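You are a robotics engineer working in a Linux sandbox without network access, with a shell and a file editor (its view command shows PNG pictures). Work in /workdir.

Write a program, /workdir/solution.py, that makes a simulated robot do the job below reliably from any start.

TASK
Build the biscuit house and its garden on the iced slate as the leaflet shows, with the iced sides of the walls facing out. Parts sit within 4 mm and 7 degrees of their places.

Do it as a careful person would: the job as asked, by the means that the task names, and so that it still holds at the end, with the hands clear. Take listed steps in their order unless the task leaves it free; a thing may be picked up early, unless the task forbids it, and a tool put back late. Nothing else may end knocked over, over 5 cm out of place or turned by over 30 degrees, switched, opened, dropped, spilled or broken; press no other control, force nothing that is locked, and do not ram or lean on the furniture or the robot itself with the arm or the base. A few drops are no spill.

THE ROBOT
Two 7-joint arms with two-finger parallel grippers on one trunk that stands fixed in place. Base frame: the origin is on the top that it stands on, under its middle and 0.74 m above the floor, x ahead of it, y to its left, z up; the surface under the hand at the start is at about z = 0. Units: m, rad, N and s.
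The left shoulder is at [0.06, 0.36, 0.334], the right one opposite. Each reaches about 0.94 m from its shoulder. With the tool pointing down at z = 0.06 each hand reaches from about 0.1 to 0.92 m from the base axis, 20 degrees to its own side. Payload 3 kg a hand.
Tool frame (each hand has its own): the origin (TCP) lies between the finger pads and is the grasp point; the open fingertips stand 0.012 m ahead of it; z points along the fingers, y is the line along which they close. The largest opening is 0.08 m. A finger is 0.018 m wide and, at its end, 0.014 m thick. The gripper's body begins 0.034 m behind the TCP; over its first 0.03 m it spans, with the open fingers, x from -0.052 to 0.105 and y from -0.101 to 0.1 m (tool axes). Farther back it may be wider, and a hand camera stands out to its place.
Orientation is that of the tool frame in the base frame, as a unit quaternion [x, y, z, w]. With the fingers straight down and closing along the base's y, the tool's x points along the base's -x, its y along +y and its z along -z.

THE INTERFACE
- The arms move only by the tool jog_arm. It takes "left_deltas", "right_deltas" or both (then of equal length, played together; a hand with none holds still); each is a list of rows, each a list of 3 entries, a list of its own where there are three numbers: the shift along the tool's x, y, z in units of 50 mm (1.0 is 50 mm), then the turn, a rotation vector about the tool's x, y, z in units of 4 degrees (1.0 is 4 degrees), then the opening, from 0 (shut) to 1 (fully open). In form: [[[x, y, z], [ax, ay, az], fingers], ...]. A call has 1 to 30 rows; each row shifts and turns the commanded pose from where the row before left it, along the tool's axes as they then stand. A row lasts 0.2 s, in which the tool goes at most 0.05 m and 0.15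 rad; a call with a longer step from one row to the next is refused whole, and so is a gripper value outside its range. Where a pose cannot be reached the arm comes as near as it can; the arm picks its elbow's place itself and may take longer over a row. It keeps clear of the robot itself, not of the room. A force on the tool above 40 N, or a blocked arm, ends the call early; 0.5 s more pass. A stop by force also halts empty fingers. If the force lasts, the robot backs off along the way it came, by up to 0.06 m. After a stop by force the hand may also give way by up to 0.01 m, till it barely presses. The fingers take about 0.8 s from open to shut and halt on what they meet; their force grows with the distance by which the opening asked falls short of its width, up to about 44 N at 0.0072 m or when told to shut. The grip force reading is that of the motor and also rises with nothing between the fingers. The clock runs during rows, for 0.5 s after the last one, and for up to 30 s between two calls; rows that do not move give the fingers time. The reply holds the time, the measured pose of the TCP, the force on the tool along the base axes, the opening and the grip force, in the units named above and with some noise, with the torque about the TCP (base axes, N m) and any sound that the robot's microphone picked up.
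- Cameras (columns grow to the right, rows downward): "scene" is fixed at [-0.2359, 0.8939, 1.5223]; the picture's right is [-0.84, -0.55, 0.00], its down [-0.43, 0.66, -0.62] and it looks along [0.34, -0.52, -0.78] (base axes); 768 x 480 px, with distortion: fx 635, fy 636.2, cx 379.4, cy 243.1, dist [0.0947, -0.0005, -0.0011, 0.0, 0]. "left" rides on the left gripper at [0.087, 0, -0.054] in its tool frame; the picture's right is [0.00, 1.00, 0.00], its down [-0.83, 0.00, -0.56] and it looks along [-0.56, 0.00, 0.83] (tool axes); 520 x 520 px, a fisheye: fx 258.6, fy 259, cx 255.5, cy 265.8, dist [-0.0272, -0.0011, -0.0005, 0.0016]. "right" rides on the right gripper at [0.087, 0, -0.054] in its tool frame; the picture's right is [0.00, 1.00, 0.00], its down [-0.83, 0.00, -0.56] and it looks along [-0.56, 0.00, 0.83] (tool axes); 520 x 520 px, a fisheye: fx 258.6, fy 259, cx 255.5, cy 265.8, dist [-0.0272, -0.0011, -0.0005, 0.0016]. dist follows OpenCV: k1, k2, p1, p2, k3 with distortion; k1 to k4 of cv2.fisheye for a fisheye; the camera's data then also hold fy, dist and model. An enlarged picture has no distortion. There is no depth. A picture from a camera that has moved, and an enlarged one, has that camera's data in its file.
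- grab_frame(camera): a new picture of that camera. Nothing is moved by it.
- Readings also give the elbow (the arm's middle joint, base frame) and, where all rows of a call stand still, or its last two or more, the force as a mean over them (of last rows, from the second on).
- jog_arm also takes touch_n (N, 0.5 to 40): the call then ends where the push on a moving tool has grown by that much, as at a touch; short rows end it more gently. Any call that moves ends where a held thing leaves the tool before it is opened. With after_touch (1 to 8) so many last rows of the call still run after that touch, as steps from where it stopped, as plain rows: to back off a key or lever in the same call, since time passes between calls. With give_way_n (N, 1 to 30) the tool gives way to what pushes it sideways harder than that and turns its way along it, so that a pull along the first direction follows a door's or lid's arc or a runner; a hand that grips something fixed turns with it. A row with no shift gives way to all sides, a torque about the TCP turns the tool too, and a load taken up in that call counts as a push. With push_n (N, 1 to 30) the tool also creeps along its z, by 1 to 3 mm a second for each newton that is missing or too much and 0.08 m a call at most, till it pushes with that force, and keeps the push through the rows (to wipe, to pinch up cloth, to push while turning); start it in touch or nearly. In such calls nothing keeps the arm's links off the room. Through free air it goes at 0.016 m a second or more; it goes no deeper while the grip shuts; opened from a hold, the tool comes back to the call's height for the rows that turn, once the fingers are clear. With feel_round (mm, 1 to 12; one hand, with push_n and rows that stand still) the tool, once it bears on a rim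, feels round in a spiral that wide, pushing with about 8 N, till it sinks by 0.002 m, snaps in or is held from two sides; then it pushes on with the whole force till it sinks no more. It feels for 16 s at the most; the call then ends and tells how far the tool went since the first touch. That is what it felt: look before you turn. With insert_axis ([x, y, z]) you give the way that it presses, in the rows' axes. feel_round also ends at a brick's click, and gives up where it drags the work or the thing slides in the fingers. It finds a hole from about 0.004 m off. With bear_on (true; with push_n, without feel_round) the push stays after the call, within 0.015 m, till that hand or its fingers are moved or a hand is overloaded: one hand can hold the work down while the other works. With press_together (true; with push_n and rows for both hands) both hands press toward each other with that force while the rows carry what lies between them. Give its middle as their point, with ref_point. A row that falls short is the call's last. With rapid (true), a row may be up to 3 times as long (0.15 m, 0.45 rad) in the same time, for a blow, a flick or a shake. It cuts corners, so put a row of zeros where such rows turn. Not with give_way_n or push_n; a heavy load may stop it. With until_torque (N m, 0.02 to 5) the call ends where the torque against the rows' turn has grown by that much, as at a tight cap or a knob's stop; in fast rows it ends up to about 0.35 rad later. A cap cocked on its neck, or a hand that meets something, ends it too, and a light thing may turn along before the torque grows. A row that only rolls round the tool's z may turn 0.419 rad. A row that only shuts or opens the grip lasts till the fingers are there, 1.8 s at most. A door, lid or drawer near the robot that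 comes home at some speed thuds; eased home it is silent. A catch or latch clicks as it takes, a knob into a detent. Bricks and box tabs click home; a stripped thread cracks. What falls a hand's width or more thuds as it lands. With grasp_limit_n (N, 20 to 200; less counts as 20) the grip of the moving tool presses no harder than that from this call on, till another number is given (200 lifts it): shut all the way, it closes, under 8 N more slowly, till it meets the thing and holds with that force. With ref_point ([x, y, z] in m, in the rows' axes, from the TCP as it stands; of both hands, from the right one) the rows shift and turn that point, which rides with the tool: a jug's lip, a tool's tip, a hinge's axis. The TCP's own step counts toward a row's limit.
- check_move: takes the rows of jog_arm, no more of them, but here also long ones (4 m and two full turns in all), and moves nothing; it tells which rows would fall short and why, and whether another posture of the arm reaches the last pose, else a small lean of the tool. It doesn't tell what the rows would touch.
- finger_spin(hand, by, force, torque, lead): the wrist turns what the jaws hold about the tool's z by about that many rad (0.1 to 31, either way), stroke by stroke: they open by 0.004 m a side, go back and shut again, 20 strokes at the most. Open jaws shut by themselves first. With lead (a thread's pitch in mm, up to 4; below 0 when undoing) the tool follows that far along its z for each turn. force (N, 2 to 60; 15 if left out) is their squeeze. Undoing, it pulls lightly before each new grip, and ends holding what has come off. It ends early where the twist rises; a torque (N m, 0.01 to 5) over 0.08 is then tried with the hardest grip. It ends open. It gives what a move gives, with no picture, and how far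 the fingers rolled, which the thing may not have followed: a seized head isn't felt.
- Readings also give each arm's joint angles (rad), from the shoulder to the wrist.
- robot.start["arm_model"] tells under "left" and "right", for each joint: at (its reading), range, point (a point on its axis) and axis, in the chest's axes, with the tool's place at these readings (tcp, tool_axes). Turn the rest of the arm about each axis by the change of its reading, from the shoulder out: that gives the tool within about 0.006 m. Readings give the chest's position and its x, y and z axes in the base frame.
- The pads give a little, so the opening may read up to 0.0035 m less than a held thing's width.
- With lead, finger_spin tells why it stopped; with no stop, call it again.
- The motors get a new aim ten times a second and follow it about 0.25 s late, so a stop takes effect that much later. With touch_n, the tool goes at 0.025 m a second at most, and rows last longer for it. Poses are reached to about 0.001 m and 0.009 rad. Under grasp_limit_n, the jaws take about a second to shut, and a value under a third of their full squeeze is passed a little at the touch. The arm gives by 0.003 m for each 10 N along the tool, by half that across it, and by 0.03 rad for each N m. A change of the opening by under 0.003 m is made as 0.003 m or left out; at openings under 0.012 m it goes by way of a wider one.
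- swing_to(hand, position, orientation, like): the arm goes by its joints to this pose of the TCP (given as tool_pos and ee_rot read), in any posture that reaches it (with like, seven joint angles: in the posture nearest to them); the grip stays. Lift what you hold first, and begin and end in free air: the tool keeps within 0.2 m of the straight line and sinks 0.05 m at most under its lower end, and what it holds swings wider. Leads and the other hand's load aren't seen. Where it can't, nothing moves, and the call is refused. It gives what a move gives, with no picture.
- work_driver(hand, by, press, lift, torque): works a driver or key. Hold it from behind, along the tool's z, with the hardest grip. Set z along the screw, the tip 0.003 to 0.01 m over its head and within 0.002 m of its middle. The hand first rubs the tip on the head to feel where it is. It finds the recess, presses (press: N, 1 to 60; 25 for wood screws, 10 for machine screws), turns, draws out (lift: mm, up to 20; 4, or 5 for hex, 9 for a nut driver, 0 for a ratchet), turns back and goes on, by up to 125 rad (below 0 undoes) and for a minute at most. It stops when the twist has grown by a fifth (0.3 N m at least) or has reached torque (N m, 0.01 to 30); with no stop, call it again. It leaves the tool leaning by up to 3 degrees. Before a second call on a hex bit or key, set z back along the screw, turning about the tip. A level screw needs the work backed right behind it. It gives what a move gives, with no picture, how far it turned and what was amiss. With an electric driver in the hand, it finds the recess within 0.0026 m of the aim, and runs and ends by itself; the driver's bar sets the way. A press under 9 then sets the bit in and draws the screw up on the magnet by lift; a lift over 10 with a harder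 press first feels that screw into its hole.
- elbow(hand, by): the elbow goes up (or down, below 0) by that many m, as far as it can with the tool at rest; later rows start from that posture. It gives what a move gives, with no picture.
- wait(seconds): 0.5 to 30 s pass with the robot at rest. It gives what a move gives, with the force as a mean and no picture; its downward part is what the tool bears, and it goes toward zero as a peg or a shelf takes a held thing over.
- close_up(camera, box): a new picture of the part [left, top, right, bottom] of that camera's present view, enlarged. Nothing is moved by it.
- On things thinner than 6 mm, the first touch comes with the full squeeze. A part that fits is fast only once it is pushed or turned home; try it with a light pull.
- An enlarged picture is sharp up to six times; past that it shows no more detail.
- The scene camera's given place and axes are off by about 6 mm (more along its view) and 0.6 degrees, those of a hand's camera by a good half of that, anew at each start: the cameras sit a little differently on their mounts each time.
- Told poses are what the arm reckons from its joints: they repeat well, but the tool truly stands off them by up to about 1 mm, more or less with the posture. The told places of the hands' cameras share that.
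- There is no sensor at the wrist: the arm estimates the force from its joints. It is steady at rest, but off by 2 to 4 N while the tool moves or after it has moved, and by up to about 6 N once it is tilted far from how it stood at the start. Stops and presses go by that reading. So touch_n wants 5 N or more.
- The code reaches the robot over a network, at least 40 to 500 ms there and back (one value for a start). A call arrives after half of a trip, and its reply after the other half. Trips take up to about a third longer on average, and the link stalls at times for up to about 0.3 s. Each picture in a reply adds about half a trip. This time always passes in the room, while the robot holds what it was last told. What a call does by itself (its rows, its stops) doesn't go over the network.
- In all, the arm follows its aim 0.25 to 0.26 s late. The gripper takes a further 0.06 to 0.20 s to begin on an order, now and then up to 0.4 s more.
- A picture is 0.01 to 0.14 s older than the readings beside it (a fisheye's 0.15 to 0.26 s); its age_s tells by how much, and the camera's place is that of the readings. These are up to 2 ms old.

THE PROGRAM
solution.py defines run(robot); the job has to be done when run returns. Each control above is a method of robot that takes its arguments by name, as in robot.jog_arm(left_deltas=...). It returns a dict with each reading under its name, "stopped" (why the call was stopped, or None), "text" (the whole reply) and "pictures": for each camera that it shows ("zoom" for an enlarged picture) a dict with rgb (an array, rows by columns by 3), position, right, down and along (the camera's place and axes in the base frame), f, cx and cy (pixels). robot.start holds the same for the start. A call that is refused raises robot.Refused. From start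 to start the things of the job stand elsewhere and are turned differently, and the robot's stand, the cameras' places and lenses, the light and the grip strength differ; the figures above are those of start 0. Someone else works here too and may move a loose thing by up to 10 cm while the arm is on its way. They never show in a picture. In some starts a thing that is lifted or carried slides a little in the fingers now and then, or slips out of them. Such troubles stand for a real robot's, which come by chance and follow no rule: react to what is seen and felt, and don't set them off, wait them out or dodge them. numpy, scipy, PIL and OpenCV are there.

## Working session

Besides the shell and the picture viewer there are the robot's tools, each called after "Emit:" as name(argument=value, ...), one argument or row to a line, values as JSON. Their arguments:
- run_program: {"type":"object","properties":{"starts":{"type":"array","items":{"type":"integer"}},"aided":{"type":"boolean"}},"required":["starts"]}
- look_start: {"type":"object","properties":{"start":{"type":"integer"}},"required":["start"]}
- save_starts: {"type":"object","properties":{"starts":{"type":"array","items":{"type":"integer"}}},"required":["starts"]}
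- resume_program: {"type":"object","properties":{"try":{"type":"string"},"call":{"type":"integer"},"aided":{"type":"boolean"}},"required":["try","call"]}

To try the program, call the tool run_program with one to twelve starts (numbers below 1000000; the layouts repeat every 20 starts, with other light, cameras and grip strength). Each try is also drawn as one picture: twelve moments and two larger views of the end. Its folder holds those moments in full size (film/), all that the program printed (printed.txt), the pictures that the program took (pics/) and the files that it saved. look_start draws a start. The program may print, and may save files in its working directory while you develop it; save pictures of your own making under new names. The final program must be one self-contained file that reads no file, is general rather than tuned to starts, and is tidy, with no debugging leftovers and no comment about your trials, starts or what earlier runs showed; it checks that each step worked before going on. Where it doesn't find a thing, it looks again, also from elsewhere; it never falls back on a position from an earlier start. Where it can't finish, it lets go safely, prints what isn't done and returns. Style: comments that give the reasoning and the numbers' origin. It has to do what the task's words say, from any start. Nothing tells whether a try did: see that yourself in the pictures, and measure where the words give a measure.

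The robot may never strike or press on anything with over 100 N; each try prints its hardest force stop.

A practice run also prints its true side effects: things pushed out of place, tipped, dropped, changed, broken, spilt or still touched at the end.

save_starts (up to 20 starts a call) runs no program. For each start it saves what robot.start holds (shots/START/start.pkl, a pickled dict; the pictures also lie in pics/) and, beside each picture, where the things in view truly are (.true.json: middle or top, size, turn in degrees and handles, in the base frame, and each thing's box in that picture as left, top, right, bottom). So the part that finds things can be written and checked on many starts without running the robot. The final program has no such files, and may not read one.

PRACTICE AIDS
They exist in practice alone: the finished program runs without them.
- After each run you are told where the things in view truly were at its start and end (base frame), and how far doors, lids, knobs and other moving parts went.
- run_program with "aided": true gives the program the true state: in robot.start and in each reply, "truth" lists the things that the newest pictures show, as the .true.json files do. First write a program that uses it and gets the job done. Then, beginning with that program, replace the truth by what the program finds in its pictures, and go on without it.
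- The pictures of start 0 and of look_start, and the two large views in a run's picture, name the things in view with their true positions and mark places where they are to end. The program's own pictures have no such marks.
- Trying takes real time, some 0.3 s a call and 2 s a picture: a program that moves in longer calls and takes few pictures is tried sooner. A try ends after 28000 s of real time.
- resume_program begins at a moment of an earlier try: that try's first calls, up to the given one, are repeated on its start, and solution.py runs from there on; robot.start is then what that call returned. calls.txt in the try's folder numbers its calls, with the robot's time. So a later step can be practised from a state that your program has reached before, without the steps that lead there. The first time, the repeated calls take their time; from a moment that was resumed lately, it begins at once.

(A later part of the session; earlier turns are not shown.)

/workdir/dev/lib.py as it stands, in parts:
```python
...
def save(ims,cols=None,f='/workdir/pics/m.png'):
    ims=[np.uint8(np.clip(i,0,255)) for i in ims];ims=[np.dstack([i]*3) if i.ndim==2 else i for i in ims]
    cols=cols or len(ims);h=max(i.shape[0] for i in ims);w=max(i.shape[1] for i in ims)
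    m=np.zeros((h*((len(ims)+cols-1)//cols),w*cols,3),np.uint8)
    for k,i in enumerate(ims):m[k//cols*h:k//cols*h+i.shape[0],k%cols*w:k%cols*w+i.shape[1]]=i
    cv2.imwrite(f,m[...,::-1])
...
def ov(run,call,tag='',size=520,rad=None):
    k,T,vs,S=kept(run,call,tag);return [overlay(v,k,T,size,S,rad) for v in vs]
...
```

```bash
cd /workdir; cat src/e_arm.py; cat dev/lib.py dev/cases.py dev/p14.py; cat /tmp/e.py
```

```text
# ---------------------------------------------------------------- the robot's controls

ROW_SHIFT, ROW_TURN = 0.05, radians(4)      # the units of jog_arm's rows
FAST, SLOW, CREEP = 0.03, 0.004, 0.001      # m per row of 0.2 s
GUARD = 7.0         # N; the force reading wanders by up to 4 N while the arm moves
GRIP_FORCE = 20     # N; the lowest limit there is, as everything here is food
NO_LIMIT = 200      # only without a limit do the jaws go straight to the opening asked
FIRM = 4.0          # N; under this, the motor's reading does not tell whether something is held


class Arm:
    """One arm's state and its moves. Moves are made relative to the measured pose, which takes
    out the offset of about 1 mm between the commanded pose and the reached one."""

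    def __init__(self, hand, robot, arms):
        self.hand, self.robot, self.arms = hand, robot, arms
        self.kinematics = Kinematics(hand, robot.start)
        self.side = np.sign(self.kinematics.shoulder[1])
        self.read(robot.start)
        self.eye = Eye(robot.start["pictures"][hand], self.pose)
        self.opening = min(self.gap, MAX_GAP)
        self.load = None        # the part in the fingers
        self.grasp = None       # the tool's pose in that part's frame
        self.hold = None        # the fingers' gap and force when they took it

    @property
    def other(self):
        return self.arms[OTHER[self.hand]]

    def read(self, reply):
        if self.hand + "_tool_pos" in reply:
            self.pose = shift(*reply[self.hand + "_tool_pos"])
            self.pose[:3, :3] = Rotation.from_quat(reply[self.hand + "_ee_rot"]).as_matrix()
            self.joints = np.array(reply[self.hand + "_joint angles"], float)
            self.gap = float(reply[self.hand + "_finger_gap"])
            self.squeeze = float(reply[self.hand + "_finger_force"])

    def call(self, control, **arguments):
        reply = getattr(self.robot, control)(**arguments)
        for arm in self.arms.values():
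            arm.read(reply)
        for arm in self.arms.values():
            if arm.load and (arm.is_slack() or "left the tool" in (reply.get("stopped") or "")):
                arm.lose()
        return reply

    def is_slack(self):
        """Whether the fingers have lost their hold. A star that turns in them gets thinner, but not by half."""
        gap, squeeze = self.hold
        return self.gap < gap / 2 or squeeze > FIRM and self.squeeze < FIRM / 5

    def lose(self):
        name, self.load = self.load.kind.name, None
        raise Trouble("the %s slipped out of the fingers" % name)

    def bodies(self, joints=None):
        """Hand and links as solids; a link's sphere becomes a cube a little smaller than it."""
        tools, spheres = self.kinematics.forward(self.joints if joints is None else joints)
        links = Solids([shift(*c) for c in spheres[0]], np.outer(0.9 * RADII, np.ones(3)), 0 * RADII)
        return (HAND_BODY + fingers(self.gap)).at(tools[0]) + links

    def rows(self, poses, pace):
        """Rows along straight pieces through these poses; a turn counts with a lever of 0.1 m.
        The robot rounds each row to 0.1 mm, so what is rounded off is made up for in the next."""
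        rows, last = [], self.pose
        for start, end in zip([self.pose] + poses, poses):
            length, angle = apart(start, end)
            count = math.ceil(max(length / pace, angle / min(10 * pace, 0.14), 1e-6))
            for i in range(1, count + 1):
                step = inv(last) @ blend(start, end, i / count)
                offset, rotvec = step[:3, 3].round(4), rotvec_of(step).round(3)
                last = last @ shift(*offset) @ turn(rotvec)
                rows.append([(offset / ROW_SHIFT).tolist(), (rotvec / ROW_TURN).tolist(), self.opening / MAX_GAP])
        return rows

    def move(self, *poses, pace=FAST, guard=None):
        """Goes through the poses; tells whether it got to the last one without being stopped."""
        rows = self.rows(list(poses), pace)
        options = {"touch_n": guard} if guard else {}
        for first in range(0, len(rows), 30):
            reply = self.call("jog_arm", **{self.hand + "_deltas": rows[first:first + 30]}, **options)
            if reply["stopped"]:
                note("stopped", self.hand, reply["stopped"], np.round(self.pose[:3, 3] - poses[-1][:3, 3], 4))
                if "on something" in reply["stopped"]:
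                    raise Trouble("the %s arm leant on something" % self.hand)
                return False
        length, angle = apart(self.pose, poses[-1])
        return length < 0.006 and angle < radians(3)

    def settle(self, pose, within=0.0004):
        """Removes what is left of the error. The joints stick and slip by about 0.3 mm, so a whole
        correction would overshoot."""
        for _ in range(3):
            if is_within(apart(self.pose, pose), (within, radians(0.35))):
                break
            self.move(blend(self.pose, pose, 0.7), pace=SLOW)

    def feel_in(self):
        """Presses a jammed part down in a spiral of 2 mm, until it finds its slot and is home."""
        still = [[0, 0, 0], [0, 0, 0], self.opening / MAX_GAP]
        reply = self.call("jog_arm", **{self.hand + "_deltas": [still] * 2}, push_n=6, feel_round=2,
                          insert_axis=(-self.pose[2, :3]).tolist())
        note("  felt", reply["text"].splitlines()[-2:])

    def swing(self, joints):
        """Goes to a posture by the joints; gives False if the robot finds no way there."""
        pose, before = self.kinematics.forward(joints)[0][0], self.joints
        try:
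            reply = self.call("swing_to", hand=self.hand, position=pose[:3, 3].tolist(), like=joints.tolist(),
                              orientation=Rotation.from_matrix(pose[:3, :3]).as_quat().tolist())
        except self.robot.Refused as refusal:
            note("refused", refusal, self.hand, self.joints, joints, self.other.joints)
            return False
        if "left the tool" in (reply["stopped"] or ""):     # a part that was given up has fallen at last
            return self.swing(joints)
        if reply["stopped"]:
            back = np.clip(before - self.joints, -0.08, 0.08)
            self.move(self.kinematics.forward(self.joints + back)[0][0])
            raise Trouble("the %s arm was stopped on its way" % self.hand)
        return True

    def rest(self):
        """Arm and fingers still creep by up to 1 mm for half a second after a move."""
        self.call("wait", seconds=0.5)

    def set_fingers(self, opening):
        self.opening = float(np.clip(opening, 0, MAX_GAP))
        still = [[0, 0, 0], [0, 0, 0], self.opening / MAX_GAP]
        self.call("jog_arm", **{self.hand + "_deltas": [still] * 4}, grasp_limit_n=NO_LIMIT if opening else GRIP_FORCE)

    def set_exactly(self, opening):
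        """Sets a small opening to about 0.2 mm, in free air. The jaws move by whole millimetres, but
        a stroke of over 40 mm ends anywhere within half a millimetre, so that is repeated until it
        suits. The gap reads in steps of up to 0.4 mm, so it is read at several openings."""
        for i in range(40):
            self.set_fingers(MAX_GAP - 0.001 * (i % 5))
            misses = []
            for wider in (0.004, 0.011, 0.007, 0):
                self.set_fingers(opening + wider)
                misses.append(self.gap - self.opening)
                if abs(np.mean(misses)) > 0.00006 + 0.00001 * i + 0.00025 / len(misses):
                    break
            else:
                note("  exact", i, np.round(1000 * np.array(misses), 2))
                return

    def pinch(self, openings):
        """Closes the fingers to each of these openings in turn; they make no steps under 3 mm."""
        for opening in openings:
            if self.opening < opening + 0.003:
                self.set_fingers(self.opening + 0.003)
            self.set_fingers(opening)
            note("  pinch", opening, self.gap, self.squeeze)

    def open_wide(self):
        """Takes the fingers out of the middle of the camera's picture."""
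        if self.opening < MAX_GAP:
            self.set_fingers(MAX_GAP)

    def snap(self, points=None):
        """A picture, enlarged to these points unless they fill most of the fisheye anyway."""
        box = None if points is None else self.eye.box_round(points, self.pose)
        if box is None or box[2] - box[0] > 360:
            picture = self.call("grab_frame", camera=self.hand)["pictures"][self.hand]
        else:
            picture = self.call("close_up", camera=self.hand, box=box)["pictures"]["zoom"]
        own_hand = (PALM + fingers(self.gap)).at(self.pose)
        return View(picture, self.eye, own_hand + self.bodies().beyond(self.pose[:3, 3], 0.25) + MAST
                    + self.other.bodies())
import glob,pickle,json,os,sys,time,types
import numpy as np
np.set_printoptions(precision=4,suppress=True,linewidth=170)
for _f in sorted(glob.glob('/workdir/src/*.py')): exec(compile(open(_f).read(),_f,'exec'),globals())
def start_of(n): return pickle.load(open(f'/workdir/shots/{n%20}/start.pkl','rb'))
def truth(n):
    al={}
    for f in glob.glob(f'/workdir/shots/{n%20}/pics/*.true.json'):
        for x in json.load(open(f))['things']: al[(x['name'],tuple(x['centre']))]=x
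    return list(al.values())
def thaw(d,eye):
    v=View.__new__(View);v.__dict__.update(d);l=Lens.__new__(Lens);l.__dict__.update(d['lens']);v.lens=l
    b=Solids();b.__dict__.update(d['robot_bodies']);v.robot_bodies=b;v.eye=eye;return v
def load_survey(d):
    eyes={};out=[]
    for h,t,v in pickle.load(open(d+'/views.pkl','rb')):
        if h not in eyes:
            e=Eye.__new__(Eye);e.mount=inv(v['tool'])@v['told'];e.correction=np.eye(4);e.white=np.ones(3,np.float32);eyes[h]=e
        w=thaw(v,eyes[h]);w.lens.centre=w.lens.centre+(0 if w.lens.bend is None else np.array(FISHEYE_OFFSET));w.tag=t;w.hand=h;out.append(w)
    return out,eyes
SURVEYS=sorted(glob.glob('/workdir/runs/009_start*')+glob.glob('/workdir/runs/010_start*'))
def num(d): return int(d.split('start')[-1].split('_')[0].split('/')[0])
def save(ims,cols=None,f='/workdir/pics/m.png'):
    ims=[np.uint8(np.clip(i,0,255)) for i in ims];ims=[np.dstack([i]*3) if i.ndim==2 else i for i in ims]
    cols=cols or len(ims);h=max(i.shape[0] for i in ims);w=max(i.shape[1] for i in ims)
    m=np.zeros((h*((len(ims)+cols-1)//cols),w*cols,3),np.uint8)
    for k,i in enumerate(ims):m[k//cols*h:k//cols*h+i.shape[0],k%cols*w:k%cols*w+i.shape[1]]=i
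    cv2.imwrite(f,m[...,::-1])
def six(T): return np.r_[T[:3,3]*1000,np.degrees(rotvec_of(T))].round(2)
KINDS={'door gable':DOOR_GABLE,'round window gable':WINDOW_GABLE,'biscuit wall':WALL,'biscuit roof':ROOF,'wafer roll':ROLL,'chocolate stick':STICK,'large star biscuit':STARS[0],'medium star biscuit':STARS[1],'small star biscuit':STARS[2],'tiny star biscuit':STARS[3],'meringue tip':TIP,'sugar snowman':SNOWMAN,'biscuit fence':FENCE}
def true_parts(n):
    out=[]
    for x in truth(n):
        if x['name'] in KINDS:
            k=KINDS[x['name']];y=radians(x['yaw']+(90 if k is ROLL else 0));z=x['centre'][2]-x['size'][2]/2
            out.append((k,planar(*x['centre'][:2],z,y),x))
    return out
def calibrated(d):
    f=d+'/cal.pkl';vs,eyes=load_survey(d)
    if not os.path.exists(f):
        r={}
        for h in HANDS:
            mine=[v for v in vs if v.hand==h]
            s=calibrate(eyes[h],[v for v in mine if v.tag in('mid','calz','b0','b1','b3')],spot_slate(mine[0]));r[h]=(eyes[h].correction,s)
        pickle.dump(r,open(f,'wb'))
    r=pickle.load(open(f,'rb'))
    for h in HANDS:
        eyes[h].correction=r[h][0];g=np.array([(x,y,ICING_TOP) for x in np.arange(.03,.06,.004) for y in np.arange(-.03,.08,.004)])
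        eyes[h].white=white_of([v for v in vs if v.hand==h and v.tag=='calz'],r[h][1])
    return vs,eyes,r['left'][1]
def mask(v,k,T):
    m=np.zeros(v.rgb.shape[:2],np.uint8)
    for f in k.mesh.faces: cv2.fillPoly(m,[np.int32(v.project(apply(T,f))*8)],1,shift=3)
    return m

PAL={'biscuit':(200,80,0),'wafer':(255,255,0),'chocolate':(120,0,200),'green':(0,220,0),'meringue':(0,255,255),'sugar':(255,255,255),'red':(255,0,0),'board':(110,110,110),'table':(60,60,60)}
def classes(v): return sum(v.likeness(k)[...,None]*np.float32(c) for k,c in PAL.items())

def overlay(v,k,T,size=260,solids=Solids(),rad=None):
    c=v.project(apply(T,k.middle));r=(rad or k.radius*1.25)/v.pixel_size(apply(T,k.middle));sc=size/(2*r)
    M=np.float32([[sc,0,size/2-sc*c[0]],[0,sc,size/2-sc*c[1]]]);im=cv2.warpAffine(v.rgb,M,(size,size),flags=cv2.INTER_CUBIC)
    m=match_part(k,T,v,.001,solids);P=outline(k,T,v)[0]
    for p in v.project(apply(T,P)): cv2.circle(im,tuple(np.int32((M@np.r_[p,1])*8).tolist()),6,(0,0,255),-1,shift=3)
    for p,e in zip((m.pixels+m.peaks[:,None]*m.normals)[m.found],m.misses(T)): cv2.circle(im,tuple(np.int32((M@np.r_[p,1])*8).tolist()),6,(0,255,0) if abs(e)<2.5 else (255,0,0),-1,shift=3)
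    return im[::-1,::-1].copy()

class FakeRobot:
    def __init__(s,n): s.start=start_of(n)
def true_scene(n):
    T={x['name']:x for x in truth(n)};sc=Scene([])
    sc.left_edge=.57;g=T["door gable"];s=T['chocolate stick'];sl=T['iced slate']
    G=planar(*g['centre'][:2],0,radians(g['yaw']+90));S=planar(*s['centre'][:2],0,radians(s['yaw']+90))
    sc.boards=[G@shift(-.036,-.052),S@shift(-.1,.095)];sc.slate=planar(*sl['centre'][:2],0,radians(sl['yaw']))
    sc.room=furniture(max(b[0,3] for b in sc.boards)+.14,-.58 if g['centre'][1]<.33 else -.53 if n==15 else -.48)+box(1.2,1.2,(-.1,0))
    for k,P,x in true_parts(n):
        if k is ROOF:P[2,3]=.018
        if k is TIP and x['tilt']>45:P=shift(*x['centre'])@turn(-1.02*Z)@ALONG_X@shift(*-k.middle)
        sc.parts.append(Part(k,P));sc.racks+=k.rack.at(P)
    have=[p.kind for p in sc.parts]
    for k,P in((TIP,S@shift(-.09,0,.01)),(SNOWMAN,G@shift(-.135,-.13,.01)),(STARS[3],S@shift(-.18,0,.01))):
        if k not in have and sc.part_solids().distance(P[:3,3]+.005*Z)>.02:sc.parts.append(Part(k,P))
    return sc

ALLK={k.name:k for k in KINDS.values()}
def kept(run,call,tag=''):
    f=sorted(glob.glob('/workdir/runs/%s*/k/%04d_%s*.pkl'%(run,call,tag)))[0]
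    tag,name,pose,vs,sol=pickle.load(open(f,'rb'));out=[]
    for d in vs:
        e=Eye.__new__(Eye);e.__dict__.update(d['eye']);v=thaw(d,e);v.rgb=cv2.imdecode(d['rgb'],1);out.append(v)
    S=Solids();S.__dict__.update(sol);return ALLK[name],pose,out,S
def dots(im,M,px,col,r=6):
    for p in px:
        if abs(p).max()<3000: cv2.circle(im,tuple(np.int32((M@np.r_[p,1])*8).tolist()),r,col,-1,shift=3)
def rect(half,z,mid=(0,0),n=40):
    t=np.linspace(-1,1,n);o=np.ones(n);return np.c_[np.r_[np.c_[t,o],np.c_[t,-o],np.c_[o,t],np.c_[-o,t]]*half+mid,np.full(4*n,z)]
def crop(v,c,rad,size):
    p=v.project(c);r=rad/v.pixel_size(c);sc=size/(2*r);M=np.float32([[sc,0,size/2-sc*p[0]],[0,sc,size/2-sc*p[1]]])
    return cv2.warpAffine(v.rgb,M,(size,size),flags=cv2.INTER_CUBIC),M
def ov(run,call,tag='',size=520,rad=None):
    k,T,vs,S=kept(run,call,tag);return [overlay(v,k,T,size,S,rad) for v in vs]
def ovs(run,call,slate=None,tag='',size=520,rad=None):
    k,T,vs,S=kept(run,call,tag);out=[]
    for v in vs:
        im=overlay(v,k,T,size,S,rad)[::-1,::-1].copy()
        if slate is not None:
            _,M=crop(v,apply(T,k.middle),rad or k.radius*1.25,size)
            m=match_slate(v,slate,.0007,S.only(S.poses[:,2,3]>.03)+k.solids.at(T));P=apply(slate,slate_edges(apply(inv(slate),v.position))[0])
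            dots(im,M,v.project(P),(255,0,255));e=np.abs(m.misses(slate))<2;mp=(m.pixels+m.peaks[:,None]*m.normals)[m.found];dots(im,M,mp[e],(0,255,255));dots(im,M,mp[~e],(255,128,0))
        out.append(im[::-1,::-1])
    return out
def state(run,call=None):
    fs=sorted(glob.glob('/workdir/runs/%s*/k/*_state.pkl'%run));f=fs[-1] if call is None else [x for x in fs if int(x.split('/')[-1][:4])<=call][-1]
    return pickle.load(open(f,'rb'))
class KinRobot:
    class Refused(Exception): pass
    def __init__(s,n): s.start=start_of(n);s.swings=[]
def builder(run,call,n=None):
    d=state(run,call);b=Builder(KinRobot(num(run) if n is None else n));s=b.scene;P=[p for st in b.steps for p in st];K={p.kind.name:p.kind for p in P}
    for a,e,q in zip(b.arms,d['eyes'],d['joints']):a.eye.correction,a.eye.white=e;a.joints=q;a.pose=a.kinematics.forward(q)[0][0]
    s.left_edge=.57;s.slate,s.boards,s.area=d['slate'],d['boards'],d['area'];s.racks=Solids();s.racks.__dict__.update(d['racks']);s.room=Solids();s.room.__dict__.update(d['room'])
    for p,x in zip(P,d['done']):p.part=x or None
    for nm,T,i in d['parts']:
        p=Part(K[nm],T);s.parts.append(p)
        if i is not None:p.place=P[i];P[i].part=p;P[i].is_done=True
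    return b,P
def swing_stats(a,q0,q1):
    Q=np.linspace(q0,q1,25);t,sp=a.kinematics.forward(Q);o=a.other.bodies()
    skin=COARSE_BODY_SKIN@np.swapaxes(t[:,:3,:3],1,2)+t[:,None,:3,3]
    def c(S): return min(S.distance(skin).min(),(S.distance(sp[:,MOVING_LINKS])-RADII[MOVING_LINKS]).min())
    p=t[:,:3,3];return np.array([c(o),c(MAST),a.kinematics.self_clearance(t,sp).min(),norm(p-np.linspace(p[0],p[-1],25),axis=1).max(),min(p[0,2],p[-1,2])-p[:,2].min(),a.kinematics.slack(q1),np.abs(q1-q0).max()])
import re
def at_call(run,call):
    """Builder with the scene of the last fill and the joints at this call."""
    b,P=builder(run,call);A={a.hand:a for a in b.arms}
    for l in open('/workdir/runs/%s/trace.txt'%run):
        w=l.split()
        if int(w[0])>call:break
        a=A[w[4]];a.joints=np.array(re.findall(r'\[([^\]]*)\]',l)[1].split(),float);a.pose=a.kinematics.forward(a.joints)[0][0]
    return b,P
def parts_of(arm,q,S):
    t,sp=arm.kinematics.forward(q);skin=COARSE_BODY_SKIN@np.swapaxes(t[:,:3,:3],1,2)+t[:,None,:3,3]
    return np.round([S.distance(skin).min(),(S.distance(sp[:,MOVING_LINKS])-RADII[MOVING_LINKS]).min()],3)
import sys;sys.path.insert(0,'/workdir/dev')
from lib import *
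CASES={80:('chocolate stick',),81:('door gable',),84:('wall',),85:('round window gable',),86:('wall',),87:('snowman',),88:('wall',),89:('wall',)}
def case(n,run='030'):
    b,P=builder('%s_start%d'%(run,n),None)
    place=next(p for p in P if not p.part)
    parts=[p for p in b.scene.parts if p.kind is place.kind and not p.place]
    part=min(parts,key=lambda p:p.pose[2,2])
    return b,P,place,part

import glob
RESUME=eval(open("/workdir/dev/resume.txt").read())[int(os.getcwd().split("start")[-1].split("_")[0])]
MAXT[0]=0
def prepare(self):
    f=[x for x in sorted(glob.glob('/workdir/runs/%s/k/*_state.pkl'%RESUME[0])) if int(x.split('/')[-1][:4])<=RESUME[1]][-1]
    load_state(self,f)
Builder.prepare=prepare
_fill2=Builder.fill
def fill2(self,place):
    if self.places.index(place)>=RESUME[2]:
        self.review();raise Cap()
    return _fill2(self,place)
Builder.fill=fill2
_run2=run
def run(robot):
    s=dict(robot.start);s.update(robot.wait(seconds=.5));s['pictures']={h:robot.grab_frame(camera=h)['pictures'][h] for h in HANDS}
    if 'arm_model' not in s: print('no model');s['arm_model']=pickle.load(open('/workdir/shots/0/start.pkl','rb'))['arm_model']
    robot.start=s;_run2(robot)
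import sys;sys.path.insert(0,'/workdir/dev')
import lib
from cases import *
lib.note=lambda *w:print('  ',*w,flush=True)
lib.show=lambda T:str(six(T).round(0))
for n in map(int,sys.argv[1:]):
    b,P,place,part=case(n,'031' if n>100 else '030' if n>=80 else '034');t=time.time()
    print(n,place.kind.name,six(part.pose).round(0))
    def grip(plan,p):
        b._p=p;b._plan=plan;return True
    def set_down(post,tool): b.scene.lay(b._p,tool@inv(b._plan.grasp))
    def shove(p):
        plan,step=plan_shove(b.scene,b.arms,p)
        print('   SHOVE',step)
        if plan:
            p.pose=shift(*step)@p.pose
            if len(set(b.scene.floor(apply(p.pose,p.kind.mesh.points))))==1 or b.scene.floor(p.middle)>0:p.pose=lying_flat(p)
            b.scene.lay(p,p.pose)
        return bool(plan)
    done=[]
    b.grip=grip;b.lift=lambda a:0;b.set_down=set_down;b.shove=shove
    b.hand_over=lambda plan,place:plan;b.deliver=lambda plan,place:done.append(1)
    for i in range(6):
        try:b.fill(place)
        except Trouble as e:print('   T',e);break
        print('   t',round(time.time()-t),flush=True)
        if done:break
```

```bash
cd /workdir; cat dev/hooks.py; cat dev/lg.py; grep -n "JUDGE\|TROUBLE\|PLAN" runs/043_start130/printed.txt | cut -c1-170 | tail -50
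```

```text
# ---- development hooks
import pickle,time,traceback,os
np.set_printoptions(precision=4,suppress=True,linewidth=200)
LOG=open('log.txt','w');CALLS=[0];T0=time.time();CLOCK=[0]
os.makedirs('k',exist_ok=True)
TROUBLES=[0]
def note(*w):
    TROUBLES[0]+=w[0]=='TROUBLE'
    print('%4d'%CALLS[0],*w,file=LOG,flush=True)
def show(T): return '['+' '.join('%.1f'%v for v in np.r_[T[:3,3]*1000,np.degrees(rotvec_of(T))])+']'
def freeze(v): return {k:x for k,x in v.__dict__.items() if k not in('open_pixels','colour_odds')}|{'lens':v.lens.__dict__,'eye':{k:x for k,x in v.eye.__dict__.items() if k!='lens'},'robot_bodies':v.robot_bodies.__dict__,'rgb':cv2.imencode('.png',v.rgb)[1]}
def keep(tag,kind,pose,views,solids):
    pickle.dump((tag,kind.name,pose,[freeze(v) for v in views],solids.__dict__),open('k/%04d_%s_%s.pkl'%(CALLS[0],tag,kind.name.replace(' ','')),'wb'))
TRACE=open('trace.txt','w')
USUAL=('head pan','clock','left_','right_','chest','stops so far','left joints allow','right joints allow')
CAP=[7500];MAXT=[4]
class Cap(BaseException): pass
_call=Arm.call
def call(self,control,**a):
    CALLS[0]+=1
    if time.time()-T0>CAP[0] or TROUBLES[0]>MAXT[0]: raise Cap()
    try: r=_call(self,control,**a)
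    except Trouble:
        note('SLIP at',control,self.hand,show(self.pose),'other',show(self.other.pose),'clock',CLOCK[0]);raise
    CLOCK[0]=r.get('clock',CLOCK[0])
    odd=[l for l in r['text'].splitlines() if not l.startswith(USUAL)]
    print(CALLS[0],CLOCK[0],round(time.time()-T0),control,self.hand,show(self.pose),self.joints,a.get('like') and np.array(a['like']),self.gap,r.get(self.hand+'_ft_force'),odd if control not in('close_up','grab_frame') else '',file=TRACE,flush=True)
    if control not in('close_up','grab_frame','check_move') and odd: note('   !!',control,self.hand,' | '.join(odd)[:330],'F',r.get(self.hand+'_ft_force'),'gap',self.gap)
    return r
Arm.call=call
_read=Scene.read_bench
def read_bench(self,views):
    keep('survey',WALL,self.slate,views,self.part_solids());_read(self,views)
Scene.read_bench=read_bench
def all_places(b): return b.places
def dump_state(b):
    s=b.scene;P=all_places(b)
    pickle.dump(dict(eyes=[(a.eye.correction,a.eye.white) for a in b.arms],slate=s.slate,boards=s.boards,racks=s.racks.__dict__,room=s.room.__dict__,area=s.area,joints=[a.joints for a in b.arms],
        parts=[(p.kind.name,p.pose,P.index(p.place) if p.place in P else None) for p in s.parts],done=[p.part is not None for p in P]),open('k/%04d_state.pkl'%CALLS[0],'wb'))
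def load_state(b,f):
    d=pickle.load(open(f,'rb'));s=b.scene;P=all_places(b);K={p.kind.name:p.kind for p in P}
    for a,e in zip(b.arms,d['eyes']):a.eye.correction,a.eye.white=e
    s.left_edge=.57;s.slate,s.boards,s.area=d['slate'],d['boards'],d['area'];s.racks=Solids();s.racks.__dict__.update(d['racks']);s.room=Solids();s.room.__dict__.update(d['room'])
    s.parts=[]
    for p,x in zip(P,d['done']):p.part=x or None
    for n,T,i in d['parts']:
        p=Part(K[n],T);s.parts.append(p)
        if i is not None:p.place=P[i];P[i].part=p;P[i].is_done=True
    return d
_fill=Builder.fill
def fill(self,place):
    dump_state(self);note('== FILL',place.kind.name,'clock',CLOCK[0],'real',round(time.time()-T0));return _fill(self,place)
Builder.fill=fill
def layout(robot):
    return min(range(20),key=lambda n:norm(np.subtract(pickle.load(open('/workdir/shots/%d/start.pkl'%n,'rb'))['left_tool_pos'],robot.start['left_tool_pos'])))
_run=run
def run(robot):
    note('cwd',os.getcwd(),'layout',int(os.getcwd().split('start')[-1].split('_')[0])%20)
    try:_run(robot)
    except Cap: note('CAP');print('dev cap')
    except Exception: note(traceback.format_exc());print(traceback.format_exc()[-600:])
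    note('END real',round(time.time()-T0),'cpu',round(time.process_time()),'MB',__import__('resource').getrusage(0).ru_maxrss//1000)
import sys,re,glob
f=glob.glob('/workdir/runs/%s_start%s/log.txt'%tuple(sys.argv[1].split(':')))[0]
a,b=(int(x) for x in sys.argv[2:4]) if len(sys.argv)>3 else (0,99999)
drop=sys.argv[4] if len(sys.argv)>4 else ' fit |  slate |icing|felt|^ *\\d+ stopped'
last=None;n=0
for l in open(f):
    m=re.match(r' *(\d+) ',l)
    if m and not a<=int(m[1])<=b: continue
    if re.search(drop,l): continue
    if '!!' in l:
        l=re.sub(r'head pan, ?tilt: \[.*?\]( \| )?','',l)
        l=re.sub(r"(left|right) joints allow a turn about the tool's z of: \[.*?\]( \| )?",'',l)
        if re.search(r'(left|right) +F ',l): continue
        l=re.sub(r'; the commanded pose.*?(?= F |$)','',l).replace('the force on the tool changed by as much as was asked','touch').replace('jog_arm ','')
        l=re.sub(r'stopped in (row \d+) \(\w+ hand\)',r'\1',l)
    l=re.sub(r' +',' ',l.rstrip()).replace(', ',',').replace('-0.0,','0,').replace('0.0,','0,')
    k=l.split(' ',2)[-1] if l.startswith(' ') else l.split(' ',1)[-1]
    if k==last: n+=1;continue
    if n: print('   x%d'%(n+1))
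    last=k;n=0;print(l[:230])
```

```bash
cd /workdir; grep -n "JUDGE\|TROUBLE\|PLAN" runs/043_start130/log.txt | cut -c1-170 | tail -42
```

```text
303: 673 PLAN meringue tip right 0.87 [0.4 -0.4 19.9 -162.2 67.2 14.2]
321: 723  JUDGE meringue tip [0.3 0.0 -0.4 -0.0 -0.3 68.2] [0.0004 0.0055] True
323: 723 PLAN fence right 4.94 [-0.2 -0.6 32.9 -98.4 140.6 8.6]
344: 762  JUDGE fence [-0.5 -0.2 -0.8 -0.3 -0.2 0.7] [0.001 0.013] True
346: 762 PLAN fence left 0.76 [0.0 -1.2 29.4 -116.4 -116.4 -20.5]
361: 794 TROUBLE the fence has shifted in the fingers
365: 810  JUDGE round window gable [0.9 0.1 -1.5 0.4 -0.6 0.6] [0.0016 0.0161] True
367: 810  JUDGE door gable [0.2 -0.3 -0.8 0.0 -0.0 0.1] [0.0009 0.0013] True
370: 810  JUDGE roof [0.4 -0.2 0.6 -0.6 0.1 -179.9] [0.0007 0.0072] True
372: 810  JUDGE roof [-0.3 -0.0 0.2 0.5 0.2 0.0] [0.0003 0.0086] True
374: 810  JUDGE wafer roll [0.3 -0.3 -0.4 0.2 -0.0 -179.8] [0.0005 0.0033] True
376: 810  JUDGE meringue tip [0.2 -0.5 -0.5 0.1 -0.3 68.2] [0.0008 0.005 ] True
379: 810  JUDGE fence [0.1 -0.2 -0.7 0.6 -0.8 0.1] [0.0008 0.0177] True
389: 859 PLAN fence left 0.99 [-0.0 -1.7 29.9 -110.4 110.4 29.6]
391: 862 TROUBLE the fence is no longer where it was seen
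394: 877  JUDGE round window gable [0.5 0.1 -0.8 -0.1 -0.5 0.3] [0.0008 0.0096] True
396: 877  JUDGE door gable [-0.0 -0.2 -1.0 0.1 0.0 -0.0] [0.001  0.0026] True
399: 877  JUDGE roof [0.2 -0.3 0.4 -0.4 0.1 -179.9] [0.0005 0.0051] True
402: 877  JUDGE roof [-0.3 -0.1 0.7 0.1 -0.2 0.1] [0.0008 0.0035] True
404: 877  JUDGE wafer roll [0.2 0.1 -0.5 0.2 -0.0 -179.8] [0.0005 0.004 ] True
406: 877  JUDGE meringue tip [0.2 -0.5 -0.4 0.1 -0.5 67.3] [0.0007 0.0081] True
408: 877  JUDGE fence [-0.2 -0.1 -1.4 0.5 -0.6 -0.0] [0.0015 0.014 ] True
412: 909 PLAN fence left 0.99 [-0.0 -1.7 29.9 -110.4 110.4 29.6]
414: 912 TROUBLE the fence is no longer where it was seen
417: 927  JUDGE round window gable [0.5 0.1 -0.8 -0.1 -0.5 0.3] [0.0009 0.0103] True
419: 927  JUDGE door gable [-0.0 -0.2 -0.9 0.1 0.0 0.0] [0.0009 0.0021] True
422: 927  JUDGE roof [0.3 -0.2 0.4 -0.4 0.1 -179.9] [0.0005 0.0054] True
425: 927  JUDGE roof [-0.3 -0.1 0.6 0.1 -0.2 0.0] [0.0007 0.0039] True
427: 927  JUDGE wafer roll [0.2 0.0 -0.4 0.3 0.2 -179.9] [0.0005 0.0042] True
429: 927  JUDGE meringue tip [0.2 -0.5 -0.5 0.1 -0.5 67.3] [0.0008 0.008 ] True
432: 927  JUDGE fence [-0.1 -0.2 -1.4 0.4 -0.7 0.1] [0.0014 0.0142] True
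436: 959 PLAN fence left 1.01 [-0.0 -1.5 29.7 -113.4 113.4 25.1]
438: 962 TROUBLE the fence is no longer where it was seen
441: 977  JUDGE round window gable [0.6 0.1 -0.7 -0.0 -0.5 0.3] [0.0008 0.0098] True
443: 977  JUDGE door gable [-0.0 -0.1 -0.9 0.3 0.1 0.0] [0.001  0.0052] True
446: 977  JUDGE roof [0.3 -0.2 0.5 -0.4 0.1 -179.9] [0.0006 0.0054] True
449: 977  JUDGE roof [-0.2 -0.2 0.7 0.1 -0.2 0.1] [0.0008 0.0036] True
451: 977  JUDGE wafer roll [0.2 0.0 -0.4 0.2 0.1 -179.8] [0.0004 0.0035] True
453: 977  JUDGE meringue tip [0.2 -0.5 -0.4 0.1 -0.6 67.1] [0.0008 0.0094] True
456: 977  JUDGE fence [-0.2 -0.1 -1.2 0.6 -0.5 0.0] [0.0013 0.0142] True
460:1009 PLAN fence left 1.01 [-0.0 -1.5 29.7 -113.4 113.4 25.1]
462:1012 TROUBLE the fence is no longer where it was seen
```

```bash
cd /workdir; python dev/lg.py 043:130 590 862 ' fit |  slate |icing|felt|^ *\d+ stopped|JUDGE|remeasure (roof|wafer|door|round)' | cut -c1-190
```

```text
 604 loose 0.79 0.79 [-0.2 0.0 0.2 0.0 -0.2 0.1]
 604 loose 0.8 0.8 [-0.5 -0.0 0.5 0.1 -0.3 0.1]
 604 loose 0.72 0.72 [-0.4 -0.2 -1.2 -1.1 0.7 0.9]
 604 remeasure small star 0.72 [-0.4 -0.1 -1.1 -0.5 0.4 0.9]
 636 == FILL tiny star clock 1183.4 real 1488
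 636 PLAN tiny star right 2.9 [0.0 0.0 14.0 155.9 90.0 -0.0]
 639 confirm tiny star 0.77 1.0 [0.2 -0.2 -0.1 0.2 -0.1 -0.6]
 644 pinch 0 0.0227 21.9
 644 grip 0.0227 0.0246525 [0.5 -0.6 -0.7 0.1 -0.1 -0.4]
 648 no route right
 654 watcher True [46.6 265.6 139.2 0.0 0.0 0.0]
 657 held [(325,0.96),(22,0.86),(30,1.0)] [0.8,2.0,-0.3,0,0.1,0,0.2,-0.9,0.6,0.3,0.2,-1.0,-0.5,-0.5]
 661 held [(287,0.97),(20,1.0),(16,0.94)] [-0.3,2.4,0.3,0.1,0.1,0,-1.1,-0.1,0,0,0,0.1,-0.1,0.4]
 661 stick 0.95 [ 0.1 -0.6 71. ]
 668 held [(260,0.9),(13,1.0),(18,0.83)] [-0.1,1.8,0.4,0,0.1,0.2,-0.1,0,0.2,0,0.1,0.1,-0.2,0.4]
 668 seated tiny star [-0.0 -0.2 -0.0 0.1 0.0 -0.2]
 673 loose 0.74 0.73 [2.8 -1.0 -0.6 0.7 -1.7 -3.2]
 673 remeasure tiny star 0.74 [2.6 -1.0 -0.5 0.2 -0.4 -3.2]
 673 == FILL meringue tip clock 1262.1 real 1590
 673 PLAN meringue tip right 0.87 [0.4 -0.4 19.9 -162.2 67.2 14.2]
 690 exact 4 [-0.1 -0.1 -0.1 -0.1]
 692 confirm meringue tip 0.51 0.9 [-0.3 -0.9 -0.0 0.1 -0.1 -0.0]
 696 pinch 0.0205 0.0203 0.1
 698 pinch 0.0195 0.0192 0.1
 700 pinch 0.0185 0.0189 1.0
 700 grip 0.0189 0.019 [-0.2 0.6 0.6 0.0 -0.2 0.1]
 704 watcher True [135.4 234.0 139.0 0.0 0.0 0.0]
 707 held [(300,0.98),(59,1.0),(43,0.93)] [0.1,1.2,-0.5,0.1,0,0,0.2,0.4,0.7,-0.1,-1.3,0.2,0,0.0]
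 711 held [(251,0.87),(59,1.0),(36,0.94)] [-0.1,0.6,-0.6,0.1,0,-0.1,0.1,-0.1,-0.1,0,0.5,-0.7,0,0.0]
 711 stick 0.98 [ 1.4 -1.8 71.2]
 718 held [(267,0.85),(60,0.98),(34,0.97)] [-0.1,0.1,-0.7,0.2,0,-0.1,0.1,0.1,0,0,0.3,-0.3,0,0.0]
 718 seated meringue tip [0.1 -0.4 -0.1 -0.5 0.0 0.3]
 723 remeasure meringue tip 0.89 [0.1 -0.3 -0.4 -0.2 -0.2 0.7]
 723 == FILL fence clock 1350.1 real 1678
 723 PLAN fence right 4.94 [-0.2 -0.6 32.9 -98.4 140.6 8.6]
 729 confirm fence 0.82 0.99 [-0.9 -0.1 -0.6 1.1 0.2 0.9]
 733 pinch 0 0.0462 20.5
 733 grip 0.0462 0.05 [-0.8 -0.0 0.1 -0.1 -0.0 -0.3]
 740 no route left
 742 watcher True [213.9 -0.0 216.8 0.0 0.0 0.0]
 745 held [(336,0.88),(75,0.73),(62,0.9)] [0.2,-0.1,-0.9,0,0,0,-1.1,-0.8,0.5,0.4,0.5,-1.4,0,-0.0]
 749 held [(267,0.89),(74,0.66),(70,0.6)] [1.2,0.5,0.3,0.1,-0.2,0,-0.8,-0.1,0.1,0,0.7,-0.2,0,-0.0]
 749 held [(267,0.89),(73,0.63),(69,0.81)] [1.2,0.4,0.3,0.1,-0.1,0,-1.8,-0.6,-0.3,1.2,3.2,0.9,0,-0.0]
 752 held [(275,0.87),(74,0.64),(68,0.79)] [0.8,0.4,0.4,0.1,0,0,-0.3,0,0.3,0,-0.1,0,0,-0.0]
 752 held [(275,0.85),(74,0.68),(69,0.75)] [0.9,0.6,0.3,0.1,-0.1,-0.1,-0.5,0,0.7,-0.1,-0.3,-0.1,0,-0.0]
 757 held [(242,0.83),(41,0.44),(38,0.87)] [0.9,0.5,0.2,0.1,-0.2,0.2,0.6,0.2,0.2,0,0.1,-0.2,0,0.0]
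 757 held [(242,0.81),(38,0.74),(36,0.86)] [0.9,0.6,0.2,0.1,-0.2,0.2,1.1,0.8,0.9,0.5,-1.0,-1.1,0,-0.0]
 757 seated fence [-0.3 -0.3 0.1 0.7 -0.8 0.7]
 762 loose 0.75 0.82 [-1.5 -0.2 -1.0 -0.3 0.8 1.8]
 762 remeasure fence 0.75 [-0.5 -0.2 -0.8 -0.3 -0.2 0.7]
 762 == FILL fence clock 1424.1 real 1779
 762 PLAN fence left 0.76 [0.0 -1.2 29.4 -116.4 -116.4 -20.5]
 768 confirm fence 0.86 1.0 [-0.3 -0.1 -0.2 -1.0 -0.0 0.0]
 774 pinch 0 0.0481 21.7
 774 grip 0.0481 0.05 [-0.4 0.2 0.2 -0.2 -0.1 0.2]
 782 watcher True [134.2 -233.5 140.0 0.0 0.0 0.0]
 785 held [(266,0.98),(67,0.84),(42,0.83)] [-0.2,-0.9,0.1,0,0,0.3,1.8,0.5,0,-0.2,-1.6,-0.5,0,-0.0]
 789 held [(131,1.0),(66,0.91),(41,0.76)] [0.5,-1.1,0,0,-0.1,0.2,-0.6,0.1,-0.5,-0.1,-0.1,0.1,0,-0.0]
 789 held [(132,1.0),(66,0.85),(41,0.85)] [0.3,-1.1,0.1,-0.1,0,0.2,-0.5,0.4,-0.6,-0.3,0.2,0.4,0,-0.0]
 793 held [(104,0.97),(36,0.92),(4,0.08)] [1.0,-1.1,0.8,0,0,0.2,0.3,0.1,0.5,0,-0.1,0,0,-0.0]
 793 held [(89,1.0),(37,0.81),(4,0.33)] [1.0,-1.5,0.7,0,0,0.3,0.5,0.4,0.6,-0.2,1.6,-0.2,0,-0.0]
 793 held [(104,0.97),(74,0.53),(28,0.86)] [1.0,-1.0,0.9,0,0,0.1,-0.3,0.1,1.0,0.9,1.1,-0.2,0,0.0]
 793 seated fence [0.7 -2.4 9.1 -16.8 0.7 0.8]
 794 TROUBLE the fence has shifted in the fingers
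 810 loose 0.71 0.98 [0.9 0.1 -1.5 0.4 -0.6 0.6]
 810 loose 0.76 0.76 [-0.4 0.2 0.6 -0.1 -0.4 0.1]
 810 remeasure meringue tip 0.97 [-0.4 -0.4 -0.5 -0.1 -0.3 0.7]
 810 loose 0.78 0.78 [0.2 -0.4 -0.8 0.1 -1.3 0.1]
 810 remeasure fence 0.78 [0.1 -0.2 -0.7 0.6 -0.8 0.1]
 810 == FILL fence clock 1522.6 real 1921
 810 SET DOWN fence
 821 !! left row 13: touch F [-1.2,-2.3,-0.7] gap 0.0481
 822 !! left the left tool went since the first touch: [0.0028,-0.0003,-0.008] F [1.6,0.5,4.8] gap 0.0483
 859 == FILL fence clock 1627.3 real 2051
 859 PLAN fence left 0.99 [-0.0 -1.7 29.9 -110.4 110.4 29.6]
 862 confirm fence 0.11 0.35 [0.3 -1.8 0.0 0.0 0.0 14.4]
 862 TROUBLE the fence is no longer where it was seen
```

```bash
cd /workdir; export OMP_NUM_THREADS=1; ls runs/043_start130/k | sed -n '60,140p' | tr '\n' ' '; cat > /tmp/a.py <<'E'
import sys;sys.path.insert(0,'/workdir/dev')
from lib import *
R='043_start130'
ims=ov(R,661,'gauge',380,.04)+ov(R,668,'gauge',380,.04)+ov(R,673,'remeasure',380,.04)+ov(R,711,'gauge',380,.045)+ov(R,723,'remeasure',380,.045)
save(ims,4)
E
python /tmp/a.py; grep -n "^66[0-9]\|^67[0-3]" runs/043_start130/trace.txt | cut -c1-260
```

```text
0450_gauge_chocolatestick.pkl 0457_gauge_chocolatestick.pkl 0462_remeasure90_chocolatestick.pkl 0462_state.pkl 0470_confirm_largestar.pkl 0485_gauge_largestar.pkl 0489_gauge_largestar.pkl 0489_stick_chocolatestick.pkl 0496_gauge_largestar.pkl 0501_remeasure90_largestar.pkl 0501_state.pkl 0509_confirm_mediumstar.pkl 0525_gauge_mediumstar.pkl 0529_gauge_mediumstar.pkl 0529_stick_chocolatestick.pkl 0537_gauge_mediumstar.pkl 0542_remeasure90_mediumstar.pkl 0542_state.pkl 0550_confirm_smallstar.pkl 0563_gauge_smallstar.pkl 0567_gauge_smallstar.pkl 0567_stick_chocolatestick.pkl 0575_gauge_smallstar.pkl 0580_remeasure90_smallstar.pkl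 0580_state.pkl 0583_confirm_tinystar.pkl 0604_remeasure-10_roof.pkl 0604_remeasure-42_doorgable.pkl 0604_remeasure-42_roundwindowgable.pkl 0604_remeasure-42_waferroll.pkl 0604_remeasure-73_roof.pkl 0604_remeasure90_smallstar.pkl 0636_state.pkl 0636_survey_wall.pkl 0639_confirm_tinystar.pkl 0657_gauge_tinystar.pkl 0661_gauge_tinystar.pkl 0661_stick_chocolatestick.pkl 0668_gauge_tinystar.pkl 0673_remeasure90_tinystar.pkl 0673_state.pkl 0692_confirm_meringuetip.pkl 0707_gauge_meringuetip.pkl 0711_gauge_meringuetip.pkl 0711_stick_chocolatestick.pkl 0718_gauge_meringuetip.pkl 0723_remeasure90_meringuetip.pkl 0723_state.pkl 0729_confirm_fence.pkl 0745_gauge_fence.pkl 0749_gauge_fence.pkl 0752_gauge_fence.pkl 0757_gauge_fence.pkl 0762_remeasure-88_fence.pkl 0762_state.pkl 0768_confirm_fence.pkl 0785_gauge_fence.pkl 0789_gauge_fence.pkl 0793_gauge_fence.pkl 0810_remeasure-10_roof.pkl 0810_remeasure-42_doorgable.pkl 0810_remeasure-42_roundwindowgable.pkl 0810_remeasure-42_waferroll.pkl 0810_remeasure-73_roof.pkl 0810_remeasure-88_fence.pkl 0810_remeasure90_meringuetip.pkl 0810_state.pkl 0859_state.pkl 0859_survey_wall.pkl 0862_confirm_fence.pkl 0877_remeasure-10_roof.pkl 0877_remeasure-42_doorgable.pkl 0877_remeasure-42_roundwindowgable.pkl 0877_remeasure-42_waferroll.pkl 0877_remeasure-73_roof.pkl 0877_remeasure-88_fence.pkl 0877_remeasure90_meringuetip.pkl 0909_state.pkl 0909_survey_wall.pkl 0912_confirm_fence.pkl 0927_remeasure-10_roof.pkl 660:660 1242.8 1562 close_up left [407.8 321.5 205.9 123.1 103.7 -28.4] [ 0.035 -0.323 -0.093  2.779  0.548  0.871 -2.19 ] None 0.0797 None 
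661:661 1242.8 1563 grab_frame right [361.7 55.9 115.4 176.4 -34.7 -0.4] [ 1.466  0.316 -0.497  2.342  0.298  0.543 -2.023] None 0.0227 None 
662:662 1245.4 1566 jog_arm right [362.2 54.5 105.3 176.4 -34.5 -1.1] [ 1.443  0.34  -0.476  2.337  0.326  0.532 -2.047] None 0.0227 [-2.7, 3.7, 2.5] []
663:663 1246.3 1567 jog_arm right [362.2 54.3 105.8 176.4 -33.8 -1.1] [ 1.443  0.339 -0.475  2.339  0.323  0.532 -2.054] None 0.0227 [0.5, 2.4, 3.1] []
664:664 1247.3 1568 jog_arm right [362.0 54.2 105.7 176.5 -34.6 -0.4] [ 1.45   0.339 -0.48   2.344  0.318  0.522 -2.039] None 0.0227 [0.2, 2.6, 2.3] []
665:665 1248.3 1569 jog_arm right [363.4 54.7 105.7 176.5 -34.6 -0.4] [ 1.447  0.34  -0.48   2.34   0.319  0.524 -2.042] None 0.0227 [-0.5, 2.4, 1.0] []
666:666 1255.1 1579 jog_arm right [362.4 54.6 76.8 176.5 -34.1 -0.9] [ 1.421  0.415 -0.44   2.325  0.4    0.476 -2.105] None 0.0227 [-1.1, 3.2, 0.8] []
667:667 1255.1 1580 close_up left [407.8 321.5 205.9 123.1 103.7 -28.4] [ 0.035 -0.323 -0.093  2.779  0.548  0.871 -2.19 ] None 0.0797 None 
668:668 1255.1 1581 grab_frame right [362.4 54.6 76.8 176.5 -34.1 -0.9] [ 1.421  0.415 -0.44   2.325  0.4    0.476 -2.105] None 0.0227 None 
669:669 1258.6 1585 jog_arm right [362.4 54.5 76.8 176.5 -34.1 -0.9] [ 1.421  0.415 -0.44   2.325  0.4    0.476 -2.105] None 0.0327 [-1.3, 3.2, 0.9] []
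670:670 1260.8 1587 jog_arm right [361.8 55.2 102.1 176.5 -34.1 -0.9] [ 1.447  0.349 -0.476  2.337  0.335  0.522 -2.058] None 0.0327 [0.9, 1.0, -1.2] []
671:671 1262.1 1588 jog_arm right [362.1 55.3 137.0 176.5 -34.1 -0.9] [ 1.473  0.26  -0.517  2.342  0.243  0.592 -1.993] None 0.0327 [0.4, 1.8, 0.4] []
672:672 1262.1 1589 close_up left [407.8 321.4 205.8 123.1 103.7 -28.4] [ 0.035 -0.323 -0.093  2.779  0.548  0.871 -2.19 ] None 0.0797 None 
673:673 1262.1 1590 grab_frame right [362.1 55.3 137.0 176.5 -34.1 -0.9] [ 1.473  0.26  -0.517  2.342  0.243  0.592 -1.993] None 0.0327 None 
```

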